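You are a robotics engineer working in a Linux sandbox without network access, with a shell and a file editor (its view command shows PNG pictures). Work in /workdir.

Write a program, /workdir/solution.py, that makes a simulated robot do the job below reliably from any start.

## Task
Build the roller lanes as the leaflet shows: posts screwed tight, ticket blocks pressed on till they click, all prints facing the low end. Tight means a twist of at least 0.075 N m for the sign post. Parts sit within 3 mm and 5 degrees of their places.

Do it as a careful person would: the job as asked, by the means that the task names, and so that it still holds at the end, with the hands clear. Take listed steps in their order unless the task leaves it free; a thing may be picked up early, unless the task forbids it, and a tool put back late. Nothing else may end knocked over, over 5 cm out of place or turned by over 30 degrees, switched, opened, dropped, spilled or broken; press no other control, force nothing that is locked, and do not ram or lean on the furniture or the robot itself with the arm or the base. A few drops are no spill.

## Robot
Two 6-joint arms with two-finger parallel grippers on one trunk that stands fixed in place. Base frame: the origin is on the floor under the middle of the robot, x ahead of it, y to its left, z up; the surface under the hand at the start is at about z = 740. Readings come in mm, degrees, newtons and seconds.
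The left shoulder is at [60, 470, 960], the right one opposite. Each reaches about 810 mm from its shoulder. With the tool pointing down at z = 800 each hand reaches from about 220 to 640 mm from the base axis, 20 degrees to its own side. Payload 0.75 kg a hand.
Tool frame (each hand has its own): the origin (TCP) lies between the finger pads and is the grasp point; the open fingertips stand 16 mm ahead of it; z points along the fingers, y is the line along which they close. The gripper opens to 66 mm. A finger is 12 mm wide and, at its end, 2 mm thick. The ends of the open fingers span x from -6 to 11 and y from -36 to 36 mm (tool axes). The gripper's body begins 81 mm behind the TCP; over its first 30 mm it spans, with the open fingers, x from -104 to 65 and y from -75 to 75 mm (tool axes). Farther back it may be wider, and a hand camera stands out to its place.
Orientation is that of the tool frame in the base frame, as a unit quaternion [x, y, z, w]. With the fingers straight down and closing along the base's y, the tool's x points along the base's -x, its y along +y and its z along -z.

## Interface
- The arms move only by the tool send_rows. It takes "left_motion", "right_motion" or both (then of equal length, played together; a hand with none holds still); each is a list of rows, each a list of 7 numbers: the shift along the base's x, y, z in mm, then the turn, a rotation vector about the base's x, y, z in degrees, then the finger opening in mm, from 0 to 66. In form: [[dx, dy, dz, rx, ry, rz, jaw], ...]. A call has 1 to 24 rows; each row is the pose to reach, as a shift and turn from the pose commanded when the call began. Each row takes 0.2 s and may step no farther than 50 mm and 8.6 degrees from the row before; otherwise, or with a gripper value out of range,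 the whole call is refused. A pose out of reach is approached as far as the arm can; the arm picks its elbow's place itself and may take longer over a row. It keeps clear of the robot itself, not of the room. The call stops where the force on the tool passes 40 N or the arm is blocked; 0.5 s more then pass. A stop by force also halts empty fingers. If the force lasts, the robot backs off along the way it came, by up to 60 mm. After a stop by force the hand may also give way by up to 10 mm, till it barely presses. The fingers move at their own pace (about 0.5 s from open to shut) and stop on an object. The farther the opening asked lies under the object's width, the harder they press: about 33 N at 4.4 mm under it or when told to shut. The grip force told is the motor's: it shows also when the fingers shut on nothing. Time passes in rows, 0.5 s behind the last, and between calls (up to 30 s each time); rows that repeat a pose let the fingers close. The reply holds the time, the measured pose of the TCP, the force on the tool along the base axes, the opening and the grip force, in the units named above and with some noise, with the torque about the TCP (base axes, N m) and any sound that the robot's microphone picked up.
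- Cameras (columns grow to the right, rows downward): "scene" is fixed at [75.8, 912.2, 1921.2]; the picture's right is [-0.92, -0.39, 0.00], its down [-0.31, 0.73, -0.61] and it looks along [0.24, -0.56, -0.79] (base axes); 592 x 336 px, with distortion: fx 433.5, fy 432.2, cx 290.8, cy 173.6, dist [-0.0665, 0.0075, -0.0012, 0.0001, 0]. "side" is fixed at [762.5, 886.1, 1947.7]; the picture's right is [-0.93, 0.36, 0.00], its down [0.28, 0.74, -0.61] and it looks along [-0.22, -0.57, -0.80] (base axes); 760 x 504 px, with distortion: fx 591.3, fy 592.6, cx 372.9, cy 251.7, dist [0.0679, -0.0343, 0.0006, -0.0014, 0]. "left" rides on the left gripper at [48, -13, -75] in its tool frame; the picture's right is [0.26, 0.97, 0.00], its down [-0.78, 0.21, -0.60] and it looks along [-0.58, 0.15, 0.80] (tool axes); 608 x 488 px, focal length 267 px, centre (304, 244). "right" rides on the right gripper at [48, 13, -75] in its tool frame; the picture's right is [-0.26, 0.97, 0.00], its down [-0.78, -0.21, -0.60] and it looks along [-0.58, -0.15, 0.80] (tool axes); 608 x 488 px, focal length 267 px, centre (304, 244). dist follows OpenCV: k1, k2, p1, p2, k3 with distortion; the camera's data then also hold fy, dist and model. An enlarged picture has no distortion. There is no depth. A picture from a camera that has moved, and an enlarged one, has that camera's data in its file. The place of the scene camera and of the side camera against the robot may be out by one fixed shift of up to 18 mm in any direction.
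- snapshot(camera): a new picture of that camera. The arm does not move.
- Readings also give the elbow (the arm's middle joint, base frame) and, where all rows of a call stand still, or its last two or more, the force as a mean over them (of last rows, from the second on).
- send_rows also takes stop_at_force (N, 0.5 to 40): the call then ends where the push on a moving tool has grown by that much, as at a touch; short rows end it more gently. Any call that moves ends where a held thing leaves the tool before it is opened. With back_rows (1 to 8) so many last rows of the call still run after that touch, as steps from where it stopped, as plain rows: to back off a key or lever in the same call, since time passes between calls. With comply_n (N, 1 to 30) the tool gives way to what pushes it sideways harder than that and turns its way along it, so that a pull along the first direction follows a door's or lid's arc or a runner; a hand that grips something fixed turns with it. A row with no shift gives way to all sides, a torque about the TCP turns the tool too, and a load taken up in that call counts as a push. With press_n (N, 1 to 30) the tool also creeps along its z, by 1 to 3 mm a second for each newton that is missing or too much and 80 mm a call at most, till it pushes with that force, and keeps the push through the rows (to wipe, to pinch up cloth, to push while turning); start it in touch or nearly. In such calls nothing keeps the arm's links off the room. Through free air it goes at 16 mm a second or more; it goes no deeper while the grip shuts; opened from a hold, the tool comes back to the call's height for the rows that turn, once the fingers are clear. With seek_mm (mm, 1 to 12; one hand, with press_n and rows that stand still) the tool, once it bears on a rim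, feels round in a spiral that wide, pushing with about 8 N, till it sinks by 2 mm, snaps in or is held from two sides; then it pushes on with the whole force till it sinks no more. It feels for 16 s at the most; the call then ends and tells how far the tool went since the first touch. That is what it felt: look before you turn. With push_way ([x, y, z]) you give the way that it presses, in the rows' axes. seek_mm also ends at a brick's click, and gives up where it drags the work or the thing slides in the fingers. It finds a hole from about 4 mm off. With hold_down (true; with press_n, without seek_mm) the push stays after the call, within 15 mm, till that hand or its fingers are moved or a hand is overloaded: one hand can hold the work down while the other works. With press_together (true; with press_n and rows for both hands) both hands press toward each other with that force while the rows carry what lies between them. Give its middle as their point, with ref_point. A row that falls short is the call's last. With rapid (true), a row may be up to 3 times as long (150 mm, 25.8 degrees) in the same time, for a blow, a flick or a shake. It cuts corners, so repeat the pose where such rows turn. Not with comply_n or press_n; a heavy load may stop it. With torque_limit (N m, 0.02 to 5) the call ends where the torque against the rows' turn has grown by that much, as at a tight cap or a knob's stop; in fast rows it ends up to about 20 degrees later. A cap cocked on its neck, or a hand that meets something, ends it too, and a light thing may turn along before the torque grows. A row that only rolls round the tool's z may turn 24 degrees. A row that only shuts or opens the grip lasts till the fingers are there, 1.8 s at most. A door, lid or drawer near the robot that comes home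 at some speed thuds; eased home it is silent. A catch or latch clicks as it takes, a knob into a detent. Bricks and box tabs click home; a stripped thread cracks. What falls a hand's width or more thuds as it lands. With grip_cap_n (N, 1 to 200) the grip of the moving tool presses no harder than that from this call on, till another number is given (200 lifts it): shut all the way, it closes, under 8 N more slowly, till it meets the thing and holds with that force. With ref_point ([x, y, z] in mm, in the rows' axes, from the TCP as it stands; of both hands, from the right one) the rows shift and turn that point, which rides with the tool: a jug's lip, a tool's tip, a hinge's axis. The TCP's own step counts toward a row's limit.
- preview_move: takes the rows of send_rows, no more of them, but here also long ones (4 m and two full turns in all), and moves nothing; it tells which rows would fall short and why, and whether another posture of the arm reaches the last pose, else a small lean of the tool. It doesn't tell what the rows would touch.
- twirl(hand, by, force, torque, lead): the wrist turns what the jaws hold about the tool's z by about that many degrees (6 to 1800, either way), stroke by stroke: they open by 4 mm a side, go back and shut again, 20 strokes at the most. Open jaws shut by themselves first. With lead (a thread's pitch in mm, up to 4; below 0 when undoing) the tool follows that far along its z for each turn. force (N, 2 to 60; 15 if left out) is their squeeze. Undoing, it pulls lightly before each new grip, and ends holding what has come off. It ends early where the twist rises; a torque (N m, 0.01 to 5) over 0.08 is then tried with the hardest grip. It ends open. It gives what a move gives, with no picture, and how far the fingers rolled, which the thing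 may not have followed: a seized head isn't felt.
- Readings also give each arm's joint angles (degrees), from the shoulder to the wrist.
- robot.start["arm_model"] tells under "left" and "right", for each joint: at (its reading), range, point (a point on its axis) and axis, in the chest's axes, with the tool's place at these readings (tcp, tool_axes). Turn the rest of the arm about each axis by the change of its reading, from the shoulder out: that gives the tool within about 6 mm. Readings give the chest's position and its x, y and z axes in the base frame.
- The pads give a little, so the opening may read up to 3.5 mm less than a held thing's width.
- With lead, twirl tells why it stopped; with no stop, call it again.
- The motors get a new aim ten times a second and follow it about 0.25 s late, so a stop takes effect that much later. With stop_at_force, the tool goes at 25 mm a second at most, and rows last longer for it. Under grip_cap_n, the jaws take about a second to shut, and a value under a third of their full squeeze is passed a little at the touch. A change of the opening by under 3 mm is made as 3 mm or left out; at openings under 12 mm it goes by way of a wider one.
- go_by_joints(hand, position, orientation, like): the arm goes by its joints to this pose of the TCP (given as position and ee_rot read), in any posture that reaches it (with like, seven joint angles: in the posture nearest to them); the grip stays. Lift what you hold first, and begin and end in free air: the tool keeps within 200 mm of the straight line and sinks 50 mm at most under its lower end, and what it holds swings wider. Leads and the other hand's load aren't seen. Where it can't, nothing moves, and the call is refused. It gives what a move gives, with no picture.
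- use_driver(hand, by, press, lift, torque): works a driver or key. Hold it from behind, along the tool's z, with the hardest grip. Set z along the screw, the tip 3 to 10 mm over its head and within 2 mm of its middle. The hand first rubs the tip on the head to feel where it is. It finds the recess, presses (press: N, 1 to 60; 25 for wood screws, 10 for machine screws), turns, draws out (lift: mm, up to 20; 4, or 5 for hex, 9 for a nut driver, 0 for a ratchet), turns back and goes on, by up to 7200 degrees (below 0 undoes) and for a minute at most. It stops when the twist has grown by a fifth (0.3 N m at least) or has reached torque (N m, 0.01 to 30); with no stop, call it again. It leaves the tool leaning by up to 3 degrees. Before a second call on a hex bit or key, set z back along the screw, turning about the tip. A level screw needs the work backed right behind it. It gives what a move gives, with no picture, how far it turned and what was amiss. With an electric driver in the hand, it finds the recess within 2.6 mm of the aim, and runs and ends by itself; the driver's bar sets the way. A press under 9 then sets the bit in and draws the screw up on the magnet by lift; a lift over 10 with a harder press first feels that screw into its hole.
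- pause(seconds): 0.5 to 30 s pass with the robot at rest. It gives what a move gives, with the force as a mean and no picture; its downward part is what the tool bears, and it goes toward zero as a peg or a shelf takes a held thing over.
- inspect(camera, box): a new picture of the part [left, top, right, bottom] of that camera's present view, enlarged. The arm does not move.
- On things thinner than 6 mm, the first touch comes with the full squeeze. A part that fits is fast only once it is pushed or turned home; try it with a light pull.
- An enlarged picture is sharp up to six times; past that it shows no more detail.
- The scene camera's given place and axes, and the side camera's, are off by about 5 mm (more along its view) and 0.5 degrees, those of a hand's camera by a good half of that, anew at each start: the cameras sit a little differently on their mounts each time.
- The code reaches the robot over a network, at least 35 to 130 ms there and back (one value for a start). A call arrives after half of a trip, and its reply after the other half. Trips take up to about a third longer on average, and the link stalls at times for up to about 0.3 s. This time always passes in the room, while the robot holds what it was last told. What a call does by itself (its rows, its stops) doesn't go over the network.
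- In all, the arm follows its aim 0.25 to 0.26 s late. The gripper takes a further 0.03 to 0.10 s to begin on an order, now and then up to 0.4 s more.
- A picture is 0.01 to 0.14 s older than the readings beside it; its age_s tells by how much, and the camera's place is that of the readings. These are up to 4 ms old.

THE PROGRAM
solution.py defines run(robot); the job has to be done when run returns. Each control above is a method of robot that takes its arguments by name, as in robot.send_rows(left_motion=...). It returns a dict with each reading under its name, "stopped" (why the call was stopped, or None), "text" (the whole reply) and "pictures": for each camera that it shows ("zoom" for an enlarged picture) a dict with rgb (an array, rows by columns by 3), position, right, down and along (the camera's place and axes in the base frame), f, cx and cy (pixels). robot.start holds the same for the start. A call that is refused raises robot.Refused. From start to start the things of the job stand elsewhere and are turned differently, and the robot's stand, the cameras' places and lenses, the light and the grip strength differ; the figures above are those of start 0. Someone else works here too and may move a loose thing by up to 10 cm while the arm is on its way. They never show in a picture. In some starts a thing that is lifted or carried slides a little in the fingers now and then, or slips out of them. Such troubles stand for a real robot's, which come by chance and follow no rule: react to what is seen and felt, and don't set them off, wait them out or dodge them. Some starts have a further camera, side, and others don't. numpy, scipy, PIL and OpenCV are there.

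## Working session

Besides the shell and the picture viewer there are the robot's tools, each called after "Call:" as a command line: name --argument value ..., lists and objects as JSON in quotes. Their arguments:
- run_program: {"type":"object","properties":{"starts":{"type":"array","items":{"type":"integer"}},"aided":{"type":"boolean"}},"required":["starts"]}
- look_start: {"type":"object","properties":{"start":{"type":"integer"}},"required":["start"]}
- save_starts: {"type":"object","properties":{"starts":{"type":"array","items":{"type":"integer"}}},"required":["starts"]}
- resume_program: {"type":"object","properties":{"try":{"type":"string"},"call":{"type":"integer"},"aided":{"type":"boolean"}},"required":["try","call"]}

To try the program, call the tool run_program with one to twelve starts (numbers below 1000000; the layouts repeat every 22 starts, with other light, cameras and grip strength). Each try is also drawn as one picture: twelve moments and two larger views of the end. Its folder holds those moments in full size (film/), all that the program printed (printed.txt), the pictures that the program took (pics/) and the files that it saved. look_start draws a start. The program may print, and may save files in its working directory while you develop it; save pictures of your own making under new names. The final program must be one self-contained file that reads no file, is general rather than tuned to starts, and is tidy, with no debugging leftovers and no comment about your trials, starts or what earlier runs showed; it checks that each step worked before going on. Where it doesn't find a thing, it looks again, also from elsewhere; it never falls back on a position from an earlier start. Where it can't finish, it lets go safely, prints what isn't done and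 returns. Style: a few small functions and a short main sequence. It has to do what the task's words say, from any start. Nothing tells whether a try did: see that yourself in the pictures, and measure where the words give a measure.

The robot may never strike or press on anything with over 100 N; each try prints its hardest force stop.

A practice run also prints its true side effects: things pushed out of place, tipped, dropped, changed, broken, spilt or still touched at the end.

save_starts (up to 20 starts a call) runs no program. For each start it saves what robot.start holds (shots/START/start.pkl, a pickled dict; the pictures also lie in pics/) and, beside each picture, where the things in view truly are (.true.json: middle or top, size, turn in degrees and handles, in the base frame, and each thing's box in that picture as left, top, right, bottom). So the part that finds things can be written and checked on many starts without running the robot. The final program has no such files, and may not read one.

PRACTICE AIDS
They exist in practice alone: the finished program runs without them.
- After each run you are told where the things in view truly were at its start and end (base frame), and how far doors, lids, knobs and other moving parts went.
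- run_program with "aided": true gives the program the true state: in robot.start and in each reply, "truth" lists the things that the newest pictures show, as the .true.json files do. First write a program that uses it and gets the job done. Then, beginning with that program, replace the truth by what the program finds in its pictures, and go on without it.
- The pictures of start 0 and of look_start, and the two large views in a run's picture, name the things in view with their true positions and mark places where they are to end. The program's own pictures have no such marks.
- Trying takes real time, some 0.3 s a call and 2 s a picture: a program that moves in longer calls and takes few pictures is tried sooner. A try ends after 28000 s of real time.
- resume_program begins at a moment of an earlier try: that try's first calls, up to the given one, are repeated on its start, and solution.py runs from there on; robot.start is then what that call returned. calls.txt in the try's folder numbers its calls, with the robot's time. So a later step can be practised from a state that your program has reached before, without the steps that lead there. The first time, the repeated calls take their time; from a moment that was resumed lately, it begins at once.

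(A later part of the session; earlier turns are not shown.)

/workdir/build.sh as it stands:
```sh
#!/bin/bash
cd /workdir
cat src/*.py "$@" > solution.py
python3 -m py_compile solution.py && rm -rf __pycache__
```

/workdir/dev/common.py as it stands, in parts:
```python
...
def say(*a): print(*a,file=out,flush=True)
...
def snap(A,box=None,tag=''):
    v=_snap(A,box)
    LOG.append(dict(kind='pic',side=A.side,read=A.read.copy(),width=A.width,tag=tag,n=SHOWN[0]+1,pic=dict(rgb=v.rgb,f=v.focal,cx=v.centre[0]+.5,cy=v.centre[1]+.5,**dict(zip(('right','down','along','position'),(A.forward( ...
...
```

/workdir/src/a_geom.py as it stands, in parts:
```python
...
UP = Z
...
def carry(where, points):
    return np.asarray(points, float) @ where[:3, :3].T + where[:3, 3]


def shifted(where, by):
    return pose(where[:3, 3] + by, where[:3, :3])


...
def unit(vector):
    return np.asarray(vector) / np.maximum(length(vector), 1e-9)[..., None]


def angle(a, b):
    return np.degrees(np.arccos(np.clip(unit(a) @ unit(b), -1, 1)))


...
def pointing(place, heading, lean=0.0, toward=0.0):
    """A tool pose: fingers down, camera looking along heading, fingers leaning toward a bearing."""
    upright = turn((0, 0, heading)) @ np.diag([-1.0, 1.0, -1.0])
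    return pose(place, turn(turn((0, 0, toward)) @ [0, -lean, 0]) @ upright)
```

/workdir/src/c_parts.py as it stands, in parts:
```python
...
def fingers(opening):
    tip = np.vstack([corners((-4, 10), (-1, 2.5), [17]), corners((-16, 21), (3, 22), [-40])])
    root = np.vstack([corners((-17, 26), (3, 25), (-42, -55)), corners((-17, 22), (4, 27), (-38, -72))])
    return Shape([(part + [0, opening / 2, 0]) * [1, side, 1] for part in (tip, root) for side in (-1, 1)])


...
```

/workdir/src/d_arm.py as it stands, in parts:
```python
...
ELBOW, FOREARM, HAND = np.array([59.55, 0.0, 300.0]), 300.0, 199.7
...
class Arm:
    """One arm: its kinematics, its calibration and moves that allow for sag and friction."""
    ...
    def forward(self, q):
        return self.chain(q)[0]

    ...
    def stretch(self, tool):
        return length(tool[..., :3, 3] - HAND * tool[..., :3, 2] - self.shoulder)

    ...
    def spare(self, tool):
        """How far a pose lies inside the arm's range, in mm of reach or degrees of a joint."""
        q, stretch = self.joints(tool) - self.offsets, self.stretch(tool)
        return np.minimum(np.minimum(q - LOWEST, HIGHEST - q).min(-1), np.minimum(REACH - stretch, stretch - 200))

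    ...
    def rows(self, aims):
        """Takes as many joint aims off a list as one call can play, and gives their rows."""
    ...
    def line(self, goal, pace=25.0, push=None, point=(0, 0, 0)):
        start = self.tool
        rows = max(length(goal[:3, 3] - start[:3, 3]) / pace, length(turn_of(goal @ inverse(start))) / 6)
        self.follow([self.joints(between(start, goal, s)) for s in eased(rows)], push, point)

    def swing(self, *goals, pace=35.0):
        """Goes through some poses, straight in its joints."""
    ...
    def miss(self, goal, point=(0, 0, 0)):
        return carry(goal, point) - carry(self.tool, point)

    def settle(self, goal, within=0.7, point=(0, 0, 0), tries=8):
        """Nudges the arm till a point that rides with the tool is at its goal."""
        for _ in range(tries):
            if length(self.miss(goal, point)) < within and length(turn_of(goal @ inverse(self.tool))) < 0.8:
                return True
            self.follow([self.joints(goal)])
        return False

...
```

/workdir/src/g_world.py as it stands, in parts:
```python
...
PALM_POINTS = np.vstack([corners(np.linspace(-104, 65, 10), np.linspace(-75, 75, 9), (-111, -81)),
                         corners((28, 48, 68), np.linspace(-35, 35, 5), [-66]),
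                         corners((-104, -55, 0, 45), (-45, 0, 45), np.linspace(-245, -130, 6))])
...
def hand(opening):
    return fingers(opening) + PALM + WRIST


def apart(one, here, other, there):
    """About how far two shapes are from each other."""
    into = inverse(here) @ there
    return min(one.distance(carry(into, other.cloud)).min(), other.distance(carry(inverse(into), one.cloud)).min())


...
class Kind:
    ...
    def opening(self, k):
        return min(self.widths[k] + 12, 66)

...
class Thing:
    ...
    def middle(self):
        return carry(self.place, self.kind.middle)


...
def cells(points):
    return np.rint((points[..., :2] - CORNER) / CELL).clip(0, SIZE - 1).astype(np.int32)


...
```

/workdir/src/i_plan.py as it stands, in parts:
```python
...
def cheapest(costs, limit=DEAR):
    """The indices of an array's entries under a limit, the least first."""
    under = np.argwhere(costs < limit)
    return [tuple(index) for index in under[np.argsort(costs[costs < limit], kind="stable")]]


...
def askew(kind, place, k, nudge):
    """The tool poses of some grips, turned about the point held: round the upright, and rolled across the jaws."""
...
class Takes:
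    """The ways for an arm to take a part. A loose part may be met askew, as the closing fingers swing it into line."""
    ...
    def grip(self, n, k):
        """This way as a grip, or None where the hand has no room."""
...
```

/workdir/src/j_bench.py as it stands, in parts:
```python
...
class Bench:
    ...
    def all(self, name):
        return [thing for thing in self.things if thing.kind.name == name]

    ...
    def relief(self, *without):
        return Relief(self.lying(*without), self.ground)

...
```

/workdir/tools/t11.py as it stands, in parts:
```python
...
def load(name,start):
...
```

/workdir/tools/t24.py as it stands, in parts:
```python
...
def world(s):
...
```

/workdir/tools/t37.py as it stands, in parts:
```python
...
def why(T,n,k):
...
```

```bash
cd /workdir/tools && cat > t38.py <<'EOF'
from t37 import *
for s,name in ((9,'yellow block'),(17,'orange block'),(7,'roller'),(9,'header'),(0,'header'),(12,'header'),(6,'header')):
    B=world(s); B.ground=pickle.load(open(f'/workdir/tmp/world_{s}.pkl','rb'))['floor']; t=max(B.all(name),key=lambda t:t.middle[0])
    for a in B.arms:
        T=Takes(a,t,B.relief(t),1); c=cheapest(T.costs,14); rows=[]
        for n,k in c:
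            tool=askew(t.kind,t.place,k,T.nudges[n]); op=min(t.kind.opening(k) + 0.6 * abs(T.nudges[n][0]) + 0.4 * abs(T.nudges[n][1]) * (name != "roller"), 66); P=carry(tool,fingers(op).cloud); cc,rr=cells(P).T; h=P[:,2]-T.relief.near[rr,cc]
            PP=carry(tool,PALM_POINTS); cc2,rr2=cells(PP).T; h2=PP[:,2]-T.relief.far[rr2,cc2]
            rows.append((round(min(h.min(),h2.min()-7),1),round(T.costs[n,k],1),T.nudges[n].tolist(),t.kind.points[k].tolist(),int(angle(tool[:3,2],-UP)),'f%.0f on %.0f'%(h.min(),T.relief.near[rr,cc][h.argmin()]),'p%.0f on %.0f'%(h2.min(),T.relief.far[rr2,cc2][h2.argmin()]),why(T,n,k)))
        for r in sorted(rows,reverse=True)[:3]: print(s,name,a.side,*r)
EOF
python3 t38.py
```

```text
9 yellow block left -3.7 5.3 [45, -8] [0, 4, 16] 40 f-4 on 761 p4 on 761 fingers
9 yellow block left -4.2 5.6 [-30, -8] [0, 3, 16] 40 f-2 on 740 p3 on 761 palm
9 yellow block left -4.2 5.4 [-15, -8] [0, 3, 16] 40 f-2 on 740 p3 on 761 palm
17 orange block left -12.2 6.0 [45, -20] [18, 4, 16] 43 f-8 on 740 p-5 on 761 fingers
17 orange block left -12.3 5.2 [30, -20] [18, 4, 16] 43 f-8 on 740 p-5 on 772 fingers
17 orange block left -12.7 4.6 [-15, 20] [18, 4, 16] 43 f-13 on 761 p-5 on 761 fingers
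7 roller right -4.2 4.0 [0, 8] [-22, 0, 0] 37 f-4 on 740 p18 on 761 fingers
7 roller right -4.2 3.8 [0, -8] [-22, 0, 0] 38 f-4 on 740 p18 on 761 fingers
7 roller right -4.3 4.4 [0, -20] [-22, 0, 0] 36 f-4 on 740 p8 on 761 fingers
12 header right 11.2 6.6 [0, 44] [-70, -12, 34] 44 f11 on 740 p30 on 875 swing
12 header right 10.6 6.2 [0, 44] [-70, -12, 34] 44 f11 on 740 p29 on 740 swing
12 header right 8.1 6.5 [15, 44] [-70, -12, 34] 44 f8 on 740 p27 on 756 swing
6 header right 5.4 7.5 [45, 32] [70, -12, 34] 49 f5 on 740 p13 on 761 swing
6 header right 5.2 7.0 [45, 32] [70, -12, 34] 42 f5 on 740 p27 on 761 swing
6 header right 3.7 6.0 [-30, -44] [0, -12, 34] 47 f4 on 740 p24 on 740 backed
```

```bash
cd /workdir && cat > dev/e14.py <<'EOF'
def main(robot):
    L,R=Arm(robot,'left'),Arm(robot,'right'); pics=[]
    for A in (L,R): A.swing(pointing((280,A.sign*470,1060),0))
    # reach
    for st in (590,596,600,602,604,605.5):
        T=pointing((0,0,0),0,35); T=shifted(T,L.shoulder+st*unit([1,-.1,.18])+HAND*T[:3,2]); L.swing(T); L.settle(T,tries=3)
        say('stretch',st,'got %.1f'%L.stretch(L.tool),'miss',L.miss(T),'aim stretch %.1f'%L.stretch(L.forward(L.aim)),L.read,L.reply['stopped'])
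    L.swing(pointing((280,470,1060),0))
    for h,lean,tw in [(0,0,0),(90,0,0),(-90,0,0),(45,0,0),(0,70,0),(90,70,90),(-90,70,90),(0,70,90),(-45,60,90),(-60,60,60)]:
        T=pointing((430,430,1100),h,lean,tw)
        if L.spare(T)<3: say('skip',h,lean,tw); continue
        L.swing(T)
        for cam in ('side','scene'):
            p=robot.start['pictures'][cam]; d=L.tool@[0,0,-90,1]; d=d[:3]-p['position']; z=d@p['along']; u=d@p['right']/z*p['f']+p['cx']; v=d@p['down']/z*p['f']+p['cy']; r=170/z*p['f']
            z=robot.inspect(camera=cam,box=[int(max(u-r,0)),int(max(v-r,0)),int(u+r),int(v+r)])['pictures']['zoom']; pics.append((L.tool,z))
    pickle.dump(pics,open('hand.pkl','wb'))
    for A in (L,R): A.swing(pointing((280,A.sign*470,1060),0))
    # hands near each other
    for A in (L,R): A.swing(pointing((330,A.sign*120,1000),-A.sign*90,50,-A.sign*90))
    for y in (80,60,40,30,20,15):
        for A in (L,R):
            T=pointing((330,A.sign*y+(A.sign>0)*0,1000),-A.sign*90,50,-A.sign*90); T=shifted(T,[A.sign*14,0,0]); A.line(T); A.settle(T,tries=2)
        say('y',y,L.miss(shifted(pointing((344,y,1000),-90,50,-90),0)),R.miss(T),L.force,R.force,'apart',apart(hand(66),L.tool,hand(66),R.tool))
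        if y==80: L.grip(10); R.grip(10)
    snap(L)
EOF
./build.sh dev/common.py dev/e14.py; python3 - <<'EOF'
import pickle
s=pickle.load(open('/workdir/shots/0/start.pkl','rb')); print([ (j['range']) for j in s['arm_model']['left']['joints']] if 'joints' in s['arm_model']['left'] else s['arm_model']['left'])
EOF
```

```text
{'at': [40.46, 8.14, 0.0, 93.24, 0.01, 79.39, 40.39], 'range': [[-175.0, 175.0], [-104.0, 70.0], [0.0, 0.0], [2.0, 178.0], [-175.0, 175.0], [-105.0, 126.0], [-175.0, 175.0]], 'point': [[60.0, 470.0, -48.0], [60.0, 470.0, 0.0], [60.0, 470.0, 0.0], [137.2, 404.2, 288.5], [286.3, 276.9, 249.1], [360.9, 213.3, 229.3], [359.8, 214.2, 124.6]], 'axis': [[0.0, 0.0, -1.0], [0.649, 0.7608, 0.0], [0.0, 0.0, 0.0], [0.649, 0.7608, 0.0], [-0.7458, 0.6362, 0.1974], [0.6489, 0.7608, -0.0002], [0.0104, -0.0086, 0.9999]], 'slides': [False, False, False, False, False, False, False], 'tcp': [358.9, 215.0, 29.6], 'tool_axes': [[-1.0, 0.0005, 0.0096], [0.0006, 1.0, 0.0086], [-0.0096, 0.0086, -0.9999]]}
```

Call:
run_program --starts '[0]'

```text
start 0: the program ran to its end; ended at 119 s after 97 calls; force stops 0; side effects: none; picture: runs/022_start0/film.png
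truly, at the start (base frame, mm): lane deck middle [496.0, 57.0, 756.0], turned 3.0 degrees; side rail middle [378.0, -150.0, 778.0], turned -82.0 degrees; side rail middle [384.0, -200.0, 778.0], turned -82.0 degrees; side rail middle [391.0, -249.0, 778.0], turned -82.0 degrees; roller middle [449.0, 361.0, 758.0], turned 100.0 degrees; roller middle [371.0, 379.0, 757.0], turned -94.0 degrees; roller middle [292.0, 271.0, 754.0], turned -159.0 degrees; roller middle [558.0, 278.0, 751.0], turned -99.0 degrees; roller middle [315.0, 132.0, 751.0], turned 27.0 degrees; roller middle [303.0, 34.0, 751.0], turned -51.0 degrees; roller middle [485.0, 506.0, 751.0], turned 159.0 degrees; roller middle [498.0, 278.0, 757.0], turned -90.0 degrees; front stop middle [318.0, -345.0, 774.0], turned -82.0 degrees; front stop middle [368.0, -338.0, 774.0], turned -82.0 degrees; header sign middle [720.0, -166.0, 765.0], turned 127.0 degrees; sign post middle [439.0, -304.0, 815.0], turned -82.0 degrees
truly, at the end (base frame, mm): lane deck middle [496.0, 57.0, 756.0], turned 3.0 degrees; side rail middle [378.0, -150.0, 778.0], turned -82.0 degrees; side rail middle [384.0, -200.0, 778.0], turned -82.0 degrees; side rail middle [391.0, -249.0, 778.0], turned -82.0 degrees; roller middle [449.0, 361.0, 758.0], turned 100.0 degrees; roller middle [371.0, 379.0, 757.0], turned -94.0 degrees; roller middle [292.0, 271.0, 754.0], turned -159.0 degrees; roller middle [558.0, 278.0, 751.0], turned -99.0 degrees; roller middle [315.0, 132.0, 751.0], turned 27.0 degrees; roller middle [303.0, 34.0, 751.0], turned -51.0 degrees; roller middle [485.0, 506.0, 751.0], turned 159.0 degrees; roller middle [498.0, 278.0, 757.0], turned -90.0 degrees; front stop middle [318.0, -345.0,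 774.0], turned -82.0 degrees; front stop middle [368.0, -338.0, 774.0], turned -82.0 degrees; header sign middle [720.0, -166.0, 765.0], turned 127.0 degrees; sign post middle [439.0, -304.0, 815.0], turned -82.0 degrees
```

```bash
cd /workdir && cat runs/022_start0/out.txt && ls runs/022_start0 && wc -l src/*.py dev/*.py && cat dev/e14.py
```

```text
stretch 590 got 590.3 miss [-0.9   0.09 -4.27] aim stretch 590.7 [ 5.72 55.39 37.29 -4.2  52.09  7.31] None
stretch 596 got 597.1 miss [-0.87 -0.78 -4.7 ] aim stretch 597.8 [ 5.7  58.58 30.68 -4.22 55.79  7.2 ] None
stretch 600 got 601.6 miss [-0.54 -0.07  0.39] aim stretch 602.1 [ 5.67 61.9  24.78 -3.69 58.87  6.63] None
stretch 602 got 601.4 miss [1.72 0.07 8.25] aim stretch 601.3 [ 5.77 62.39 25.1  -3.99 58.5   6.  ] None
stretch 604 got 603.7 miss [-0.37  1.53 -4.32] aim stretch 604.0 [ 5.74 63.53 20.84 -3.38 60.33  6.11] None
stretch 605.5 got 605.7 miss [-1.22  0.29 -4.84] aim stretch 605.7 [ 5.79 67.2  13.4  -3.9  64.    6.53] None
skip 0 70 0
y 80 [ 0.04  0.72 -0.21] [-0.    0.53  4.61] [-1.2 -0.9 -5.1] [-1.9 -1.   1.1] apart 101.64420475002522
y 60 [-0.98 -0.4  -2.13] [-0.02 -0.6  -0.67] [-0.3 -0.6 -4.3] [1.5 1.9 3.1] apart 68.6757516673646
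y 40 [-0.02 -0.01 -0.9 ] [ 0.42 -0.87 -2.71] [ 6.8 -7.1 -1.5] [7.1 7.  0.2] apart 38.160610920765144
y 30 [0.82 0.46 1.49] [ 0.14 -0.95  1.68] [-6.2  4.9 -1.5] [-1.9 -0.6  1.6] apart 22.19390637393061
y 20 [-0.14  0.03 -0.5 ] [ 0.99 -0.11 -0.1 ] [-6.5  6.4 -2.9] [-5.9 -5.9 -3. ] apart 20.951303075207164
y 15 [ 0.68  0.61 -1.09] [ 0.91  1.   -0.82] [ 7.5 -7.8 -0.6] [ 6.7  8.3 -1.7] apart 15.632206919997287
calls.txt
film
film.png
hand.pkl
log.pkl
out.txt
pics
printed.txt
solution.py
  100 src/a_geom.py
   97 src/b_shapes.py
   38 src/c_parts.py
  208 src/d_arm.py
  173 src/e_sight.py
   27 src/f_calib.py
  144 src/g_world.py
   99 src/h_find.py
  159 src/i_plan.py
  212 src/j_bench.py
  182 src/k_skills.py
   47 dev/base0.py
   84 dev/base1.py
   63 dev/common.py
   27 dev/e1.py
   18 dev/e10.py
   14 dev/e11.py
   11 dev/e12.py
    6 dev/e13.py
   25 dev/e14.py
   39 dev/e2.py
   37 dev/e3.py
   18 dev/e4.py
   25 dev/e5.py
   19 dev/e6.py
   21 dev/e7.py
   13 dev/e8.py
   13 dev/e9.py
 1919 total
def main(robot):
    L,R=Arm(robot,'left'),Arm(robot,'right'); pics=[]
    for A in (L,R): A.swing(pointing((280,A.sign*470,1060),0))
    # reach
    for st in (590,596,600,602,604,605.5):
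        T=pointing((0,0,0),0,35); T=shifted(T,L.shoulder+st*unit([1,-.1,.18])+HAND*T[:3,2]); L.swing(T); L.settle(T,tries=3)
        say('stretch',st,'got %.1f'%L.stretch(L.tool),'miss',L.miss(T),'aim stretch %.1f'%L.stretch(L.forward(L.aim)),L.read,L.reply['stopped'])
    L.swing(pointing((280,470,1060),0))
    for h,lean,tw in [(0,0,0),(90,0,0),(-90,0,0),(45,0,0),(0,70,0),(90,70,90),(-90,70,90),(0,70,90),(-45,60,90),(-60,60,60)]:
        T=pointing((430,430,1100),h,lean,tw)
        if L.spare(T)<3: say('skip',h,lean,tw); continue
        L.swing(T)
        for cam in ('side','scene'):
            p=robot.start['pictures'][cam]; d=L.tool@[0,0,-90,1]; d=d[:3]-p['position']; z=d@p['along']; u=d@p['right']/z*p['f']+p['cx']; v=d@p['down']/z*p['f']+p['cy']; r=170/z*p['f']
            z=robot.inspect(camera=cam,box=[int(max(u-r,0)),int(max(v-r,0)),int(u+r),int(v+r)])['pictures']['zoom']; pics.append((L.tool,z))
    pickle.dump(pics,open('hand.pkl','wb'))
    for A in (L,R): A.swing(pointing((280,A.sign*470,1060),0))
    # hands near each other
    for A in (L,R): A.swing(pointing((330,A.sign*120,1000),-A.sign*90,50,-A.sign*90))
    for y in (80,60,40,30,20,15):
        for A in (L,R):
            T=pointing((330,A.sign*y+(A.sign>0)*0,1000),-A.sign*90,50,-A.sign*90); T=shifted(T,[A.sign*14,0,0]); A.line(T); A.settle(T,tries=2)
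        say('y',y,L.miss(shifted(pointing((344,y,1000),-90,50,-90),0)),R.miss(T),L.force,R.force,'apart',apart(hand(66),L.tool,hand(66),R.tool))
        if y==80: L.grip(10); R.grip(10)
    snap(L)
```

```bash
cd /workdir && cat src/a_geom.py src/b_shapes.py src/c_parts.py src/d_arm.py
```

```text
"""Builds the roller lane unit with two soft arms, guided by the hand cameras.

Lengths are in mm, angles in degrees, poses are 4x4 matrices in the base frame.
"""
import itertools
from collections import namedtuple
from functools import cached_property, lru_cache

import cv2
import numpy as np
from scipy.optimize import least_squares
from scipy.spatial import ConvexHull
from scipy.spatial.transform import Rotation

TABLE = 740.0
X, Y, Z = np.eye(3)
UP = Z


class Trouble(Exception):
    """A step did not work out."""


# ---------------------------------------------------------------- geometry

def turn(vector):
    return Rotation.from_rotvec(np.radians(vector)).as_matrix()


def turn_of(matrix):
    return np.degrees(Rotation.from_matrix(matrix[..., :3, :3]).as_rotvec())


def pose(place=(0, 0, 0), by=(0, 0, 0)):
    """A pose from a place and a rotation vector or matrix."""
    result = np.eye(4)
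    result[:3, 3] = place
    result[:3, :3] = by if np.ndim(by) == 2 else turn(by)
    return result


def flat(x, y, z, yaw=0.0):
    return pose((x, y, z), (0, 0, yaw))


def yaw_of(where):
    return np.degrees(np.arctan2(where[1, 0], where[0, 0]))


def inverse(where):
    return pose(-where[:3, :3].T @ where[:3, 3], where[:3, :3].T)


def carry(where, points):
    return np.asarray(points, float) @ where[:3, :3].T + where[:3, 3]


def shifted(where, by):
    return pose(where[:3, 3] + by, where[:3, :3])


def backed(tool, by):
    return tool @ pose((0, 0, -by))


def step_of(where):
    return np.r_[where[:3, 3], turn_of(where)]


def stepped(where, step):
    return where @ pose(step[:3], step[3:])


def between(a, b, share):
    return pose(a[:3, 3] + share * (b[:3, 3] - a[:3, 3]), turn(share * turn_of(b @ inverse(a))) @ a[:3, :3])


def length(vector):
    return np.linalg.norm(vector, axis=-1)


def unit(vector):
    return np.asarray(vector) / np.maximum(length(vector), 1e-9)[..., None]


def angle(a, b):
    return np.degrees(np.arccos(np.clip(unit(a) @ unit(b), -1, 1)))


def about(point, vector):
    """A turn about an axis through a point, to put in front of a pose."""
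    return pose(point, vector) @ pose(-np.asarray(point, float))


def pointing(place, heading, lean=0.0, toward=0.0):
    """A tool pose: fingers down, camera looking along heading, fingers leaning toward a bearing."""
    upright = turn((0, 0, heading)) @ np.diag([-1.0, 1.0, -1.0])
    return pose(place, turn(turn((0, 0, toward)) @ [0, -lean, 0]) @ upright)




# ---------------------------------------------------------------- shapes

class Shape:
    """Convex solids that hide and block, and the edges that a camera sees on them.

    An edge is two ends and two face normals; with normals it shows only as an outline.
    """

    def __init__(self, solids=(), edges=()):
        self.solids, self.edges = [np.array(s, float) for s in solids], np.reshape(edges, (-1, 4, 3))

    def __add__(self, other):
        return Shape(self.solids + other.solids, np.vstack([self.edges, other.edges]))

    def at(self, where):
        edges = self.edges @ where[:3, :3].T
        edges[:, :2] += where[:3, 3]
        return Shape([carry(where, s) for s in self.solids], edges)

    @cached_property
    def planes(self):
        faces = [np.unique(ConvexHull(s).equations.round(3), axis=0) for s in self.solids]
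        planes = np.tile([0, 0, 0, -1e3], (len(faces), max(map(len, faces)), 1))
        for row, face in zip(planes, faces):
            row[:len(face)] = face
        return planes

    @cached_property
    def cloud(self):
        """Points along the ridges of the solids."""
        points = []
        for solid in self.solids:
            hull = ConvexHull(solid)
            for face, others in enumerate(hull.neighbors):
                for other in others[others > face]:
                    if hull.equations[face, :3] @ hull.equations[other, :3] < 0.999:
                        a, b = solid[np.intersect1d(hull.simplices[face], hull.simplices[other])]
                        points += list(np.linspace(a, b, int(length(b - a) / 7) + 2))
        return np.unique(np.round(points, 2), axis=0)

    def hides(self, eye, points):
        height = (self.planes[..., :3] @ eye + self.planes[..., 3])[..., None]
        slope = self.planes[..., :3] @ (points - eye).T
        share = -height / np.where(abs(slope) < 1e-9, 1e-9, slope)
        enter = np.where(slope <= -1e-9, share, 0).max(1).clip(0)
        leave = np.where(slope > -1e-9, share, 1).min(1).clip(None, 1)
        return ((leave - enter) * length(points - eye) > 0.7).any(0)

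    def distance(self, points):
        return (self.planes[..., :3] @ points.T + self.planes[..., 3:]).max(1).min(0)


def lines(pairs):
    return Shape(edges=[(a, b, (0, 0, 0), (0, 0, 0)) for a, b in pairs])


def loop(points):
    return lines(zip(points, np.roll(points, -1, axis=0)))


def corners(xs, ys, zs):
    return np.array(list(itertools.product(xs, ys, zs)), float)


def rectangle(xs, ys, z):
    return loop(corners(xs, ys, [z])[[0, 1, 3, 2]])


def box(xs, ys, zs):
    points = corners(xs, ys, zs)
    return (Shape([points]) + rectangle(xs, ys, zs[0]) + rectangle(xs, ys, zs[1])
            + lines(zip(points[::2], points[1::2])))


def ring(radius, z, sides=24, first=0.0):
    turns = 2 * np.pi * (np.arange(sides) + first) / sides
    return np.c_[radius * np.cos(turns), radius * np.sin(turns), np.full(sides, z)]


def round_part(*profile):
    """A convex body of revolution about z, from pairs of radius and height."""
    shape = Shape([np.vstack([ring(r, z, 12) for r, z in profile])])
    for (r0, z0), (r1, z1) in zip(profile, profile[1:]):
        normals = [ring(z1 - z0, r0 - r1, first=half) for half in (-0.5, 0.5)]
        shape += Shape(edges=np.stack([ring(r0, z0), ring(r1, z1), *normals], 1))
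    return sum((loop(ring(r, z)) for r, z in profile), shape)


def comb(half, top, floor):
    """A plate across x that stands on a floor, from the (y, z) points of its upper outline."""
    outline = [(top[0][0], floor), *top, (top[-1][0], floor)]
    sides = [np.insert(outline, 0, x, axis=1) for x in (-half, half)]
    strips = [[(x, y, z) for x in (-half, half) for y, high in pair for z in (floor, high)]
              for pair in zip(top, top[1:]) if pair[1][0] > pair[0][0]]
    return Shape(strips) + loop(sides[0]) + loop(sides[1]) + lines(zip(*sides))


# ---------------------------------------------------------------- the gripper and the parts

@lru_cache(maxsize=64)
def fingers(opening):
    tip = np.vstack([corners((-4, 10), (-1, 2.5), [17]), corners((-16, 21), (3, 22), [-40])])
    root = np.vstack([corners((-17, 26), (3, 25), (-42, -55)), corners((-17, 22), (4, 27), (-38, -72))])
    return Shape([(part + [0, opening / 2, 0]) * [1, side, 1] for part in (tip, root) for side in (-1, 1)])


def rail_top():
    points = [(-105, 53), (-102.5, 55.5), (-99, 55.5), (-96.5, 53), (-96.5, 5), (-91.5, 5), (-91.5, 53),
              (-89, 55.5), (-83, 55.5)]
    for y, z in AXLES:
        points += [(y - 6, z + 13.5), (y - 3.5, z + 11), (y - 3.5, z - 3), (y + 3.5, z - 3), (y + 3.5, z + 11),
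                   (y + 6, z + 13.5)]
    return points + [(102.5, 46.5), (105, 44)]


DECK_TOP, HOLDER_TOP = TABLE + 21.0, TABLE + 16.0
LANES, RAIL_LINES, STUD_LINE, PIN_LINE, STOP_LINE = (-48, 48), (-96, 0, 96), 126, -127, -94
AXLES = [(-60 + 48 * k, 18 + 5 * k) for k in range(4)]

STUD, PIN = round_part((4, 0), (4, 10.5), (3, 11.5)), round_part((4, 0), (4, 10), (2.5, 14))
DECK = sum([rectangle((x - 5.5, x + 5.5), ys, 0) for x in RAIL_LINES for ys in ((37.5, 82.5), (-79.5, -50.5))]
           + [peg.at(flat(x, y, 0)) for peg, y in ((STUD, STUD_LINE), (PIN, PIN_LINE)) for x in LANES],
           box((-112, 112), (-140, 140), (-18, 0)))
HOLDER = box((-20, 240), (-110, 110), (-16, 0))
MAT = box((-100, 100), (-125, 125), (0, 6))
RAIL = comb(8, rail_top(), 0)
POST = round_part((7.5, 0), (7.5, 100)) + round_part((4, 100), (4, 115.5), (2.5, 119))
STOP = box((-46, 46), (-2, 2), (0, 60)) + box((-39, 39), (-4.4, 4.4), (38.2, 45.8))
ROLLER = (round_part((9.5, -38.5), (11, -37), (11, 37), (9.5, 38.5))
          + round_part((3, 38.5), (3, 46)) + round_part((3, -46), (3, -38.5))).at(pose(by=(0, 90, 0)))
BLOCK = box((-30, 30), (-9, 9), (0, 32)) + rectangle((-30, 30), (-9, 9), 10) + loop(ring(4.3, 0))
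HEADER = sum([loop(ring(4.3, z) + [x, 0, 0]) for x in LANES for z in (0, 12)],
             box((-95, 95), (-14, -10), (0, 50)) + box((-95, 95), (-10, 10), (0, 12)))
# ---------------------------------------------------------------- arms

ELBOW, FOREARM, HAND = np.array([59.55, 0.0, 300.0]), 300.0, 199.7
FRICTION = np.array([0.18, 1.1, 0.45, 0.15, 0.22, 0.2])
SOFTNESS = np.array([0.38, 0.38, 0.15, 0.9, 0.3, 0.9])
LOWEST, HIGHEST = np.array([-60, -60, 0, -115, 14, -172]), np.array([140, 68, 170, 115, 123, 172])
REACH = 596.0


def spin(axis, degrees):
    c, s = np.cos(np.radians(degrees)), np.sin(np.radians(degrees))
    return np.array([[c, 0, s], [0, 1, 0], [-s, 0, c]] if axis == "y" else [[c, -s, 0], [s, c, 0], [0, 0, 1]])


class Arm:
    """One arm: its kinematics, its calibration and moves that allow for sag and friction."""

    def __init__(self, robot, side):
        self.robot, self.side = robot, side
        self.sign = 1 if side == "left" else -1
        self.shoulder = np.array([60.0, 470.0 * self.sign, 960.0])
        self.offsets, self.mount_error, self.mounts = np.zeros(6), np.zeros(6), []
        self.band, self.slack = FRICTION.copy(), np.array([0, -0.6, 0, 0, 0, 0.0])
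        self.take(robot.start)
        self.aim = self.read + self.sag(self.read) + self.band * self.slack
        self.jaw, self.wood = 66.0, (0.2, -0.35, 5.07)

    def chain(self, q):
        """The tool's pose, the joints' axes and points on them."""
        base = spin("z", -self.sign * q[0])
        elbow = self.shoulder + base @ spin("y", q[1]) @ ELBOW
        fore = base @ spin("y", q[1] + q[2])
        wrist = elbow + FOREARM * fore[:, 2]
        hand = fore @ spin("z", -self.sign * q[3]) @ spin("y", q[4])
        tool = pose(wrist + HAND * hand[:, 2], hand @ spin("z", -self.sign * q[5]))
        axes = [-self.sign * UP, base[:, 1], base[:, 1], -self.sign * fore[:, 2], hand[:, 1], -self.sign * hand[:, 2]]
        return tool, np.array(axes), np.array([self.shoulder, self.shoulder, elbow, wrist, wrist, wrist])

    def forward(self, q):
        return self.chain(q)[0]

    def jacobian(self, q):
        tool, axes, points = self.chain(q)
        return np.vstack([np.radians(np.cross(axes, tool[:3, 3] - points).T), axes.T])

    def stretch(self, tool):
        return length(tool[..., :3, 3] - HAND * tool[..., :3, 2] - self.shoulder)

    def joints(self, tool):
        x, y, z = (tool[..., :3, 3] - HAND * tool[..., :3, 2] - self.shoulder).T
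        upper, kink = length(ELBOW), np.arctan2(ELBOW[0], ELBOW[2])
        bend = np.arccos(np.clip((x * x + y * y + z * z - upper ** 2 - FOREARM ** 2) / (2 * upper * FOREARM), -1, 1))
        lift = np.arctan2(np.hypot(x, y), z) - np.arctan2(FOREARM * np.sin(bend), upper + FOREARM * np.cos(bend))
        bearing = np.arctan2(y, x)
        rest = Rotation.from_euler("YZ", -np.stack([lift + bend, bearing], -1)).as_matrix() @ tool[..., :3, :3]
        return np.degrees(np.stack([
            -self.sign * bearing, lift - kink, bend + kink, -self.sign * np.arctan2(rest[..., 1, 2], rest[..., 0, 2]),
            np.arccos(np.clip(rest[..., 2, 2], -1, 1)), -self.sign * np.arctan2(rest[..., 2, 1], -rest[..., 2, 0])], -1))

    def spare(self, tool):
        """How far a pose lies inside the arm's range, in mm of reach or degrees of a joint."""
        q, stretch = self.joints(tool) - self.offsets, self.stretch(tool)
        return np.minimum(np.minimum(q - LOWEST, HIGHEST - q).min(-1), np.minimum(REACH - stretch, stretch - 200))

    def sag(self, q):
        _, _, points = self.chain(q)
        elbow, wrist = length(points[2:4, :2] - self.shoulder[:2])
        return np.array([0, -0.0028 * wrist - 0.0002 * elbow, -0.001 * (wrist - elbow), 0, 0, 0])

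    def take(self, reply):
        self.reply, self.width = reply, reply[self.side + "_width"]
        self.force = np.array(reply[self.side + "_force"])
        q = np.delete(reply[self.side + "_joint angles"], 2)
        told = pose(reply[self.side + "_position"], Rotation.from_quat(reply[self.side + "_ee_rot"]).as_matrix())
        model, weight = self.forward(q), np.repeat([10.0, 14.0], 3)
        miss = np.r_[told[:3, 3] - model[:3, 3], turn_of(told @ inverse(model))]
        jac = self.jacobian(q) * weight[:, None]
        self.read = q + np.linalg.solve(jac.T @ jac + np.eye(6) / 0.04 ** 2, jac.T @ (miss * weight))

    @property
    def tool(self):
        return self.forward(self.read + self.offsets)

    place = tool

    @property
    def lens(self):
        """The camera's pose in the tool frame."""
        told = np.mean(self.mounts[:12], axis=0)
        return stepped(pose(told[:3], told[3:]), self.mount_error)

    def rows(self, aims):
        """Takes as many joint aims off a list as one call can play, and gives their rows."""
        start = last = self.forward(self.aim)
        rows = []
        while aims and len(rows) < 22:
            self.aim = aims.pop(0)
            goal = self.forward(self.aim)
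            parts = int(max(length(goal[:3, 3] - last[:3, 3]) / 48, length(turn_of(goal @ inverse(last))) / 8.3)) + 1
            for row in (between(last, goal, (k + 1) / parts) for k in range(parts)):
                rows.append(np.r_[row[:3, 3] - start[:3, 3], turn_of(row @ inverse(start)), self.jaw].tolist())
            last = goal
        return rows

    def heed(self, reply):
        self.take(reply)
        if reply["stopped"]:
            self.slack = np.zeros(6)
            self.aim = self.read + self.sag(self.read)
            raise Trouble("the %s arm was stopped: %s" % (self.side, reply["stopped"]))

    def send(self, aims):
        aims = list(aims)
        while aims:
            self.heed(self.robot.send_rows(**{self.side + "_motion": self.rows(aims)}))

    def effort(self, q, force, point):
        """How far the joints' aims must lead for the hand to push with a force at a point of the tool."""
        tool, axes, points = self.chain(q)
        return SOFTNESS * (np.cross(axes, carry(tool, point) - points) @ force) / 1000

    def aims(self, path, push=None, point=(0, 0, 0)):
        """The aims that lead the arm along true joint angles, pushing with a force if one is given."""
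        last, aims = self.read, []
        for q in path:
            q = q - self.offsets
            self.slack = np.clip(self.slack + (q - last) / 0.06, -1, 1)
            aims.append(q + self.sag(q) + self.band * self.slack + (0 if push is None else self.effort(q, push, point)))
            last = q
        return aims

    def follow(self, path, push=None, point=(0, 0, 0)):
        """Follows true joint angles; in free air the end reading corrects the account of the aim."""
        before = self.read
        self.send(self.aims(path, push, point))
        if push is None:
            loose = np.clip((self.aim - self.read - self.sag(self.read)) / self.band, -1, 1)
            self.slack = np.where((abs(self.read - before) > 0.12) & (abs(self.slack) > 0.99), self.slack, loose)
            self.aim = self.read + self.sag(self.read) + self.band * self.slack

    def line(self, goal, pace=25.0, push=None, point=(0, 0, 0)):
        start = self.tool
        rows = max(length(goal[:3, 3] - start[:3, 3]) / pace, length(turn_of(goal @ inverse(start))) / 6)
        self.follow([self.joints(between(start, goal, s)) for s in eased(rows)], push, point)

    def swing(self, *goals, pace=35.0):
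        """Goes through some poses, straight in its joints."""
        start, path = self.read + self.offsets, []
        for end in map(self.joints, goals):
            marks = [self.forward(q) for q in np.linspace(start, end, 6)]
            rows = sum(max(length(b[:3, 3] - a[:3, 3]) / pace, length(turn_of(b @ inverse(a))) / 7.5)
                       for a, b in zip(marks, marks[1:]))
            path += [start + s * (end - start) for s in eased(rows)]
            start = end
        self.follow(path)

    def miss(self, goal, point=(0, 0, 0)):
        return carry(goal, point) - carry(self.tool, point)

    def settle(self, goal, within=0.7, point=(0, 0, 0), tries=8):
        """Nudges the arm till a point that rides with the tool is at its goal."""
        for _ in range(tries):
            if length(self.miss(goal, point)) < within and length(turn_of(goal @ inverse(self.tool))) < 0.8:
                return True
            self.follow([self.joints(goal)])
        return False

    def approach(self, goal, point=(0, 0, 0), within=0.5, tries=8, way=-UP):
        """Comes to a pose one way with all joints' play taken up, anew till a point of the tool is in line."""
        q = self.joints(goal)
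        run = q - self.joints(shifted(goal, -9 * way))
        ways = np.where(run < 0, -1, 1)
        run = ways * np.maximum(abs(run), [0.5, 0.5, 0.8, 1, 1, 1])
        aim = q - self.offsets + self.sag(q)
        for n in range(tries):
            self.send([aim - share * run + self.band * ways * (1 if share < 1 else -1)
                       for share in (1, 1, 0.7, 0.4, 0.15, 0)])
            self.slack = 1.0 * ways
            miss = self.miss(goal, point)
            if length(np.cross(miss, way)) < within * (1 + n / 10) and abs(miss @ way) < 1.5:
                break
            aim = aim + (q - self.offsets - self.read) / (n + 1.5)

    def press(self, force, point=(0, 0, 0)):
        """Pushes with about this force from where the hand stands."""
        lead = self.effort(self.read, force, point)
        aim = self.read + self.sag(self.read) + lead + self.band * np.clip(lead / 0.2, -1, 1)
        self.send(np.linspace(self.aim, aim, 5)[1:])

    def relax(self):
        self.slack = np.zeros(6)
        self.send(np.linspace(self.aim, self.read + self.sag(self.read), 3)[1:])

    def grip(self, jaw):
        if jaw != self.jaw:
            self.jaw = float(np.clip(jaw, 0, 66))
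            self.send([self.aim] * (1 if jaw else 2))


def eased(rows):
    """Shares of a move, with a soft start and end."""
    if rows <= 0.3:
        return [1.0]
    count = int(np.ceil(rows)) + 2
    speed = np.minimum(np.minimum(np.arange(1, count + 1) / 2, np.arange(count, 0, -1) / 3), 1)
    return np.cumsum(speed) / speed.sum()
```

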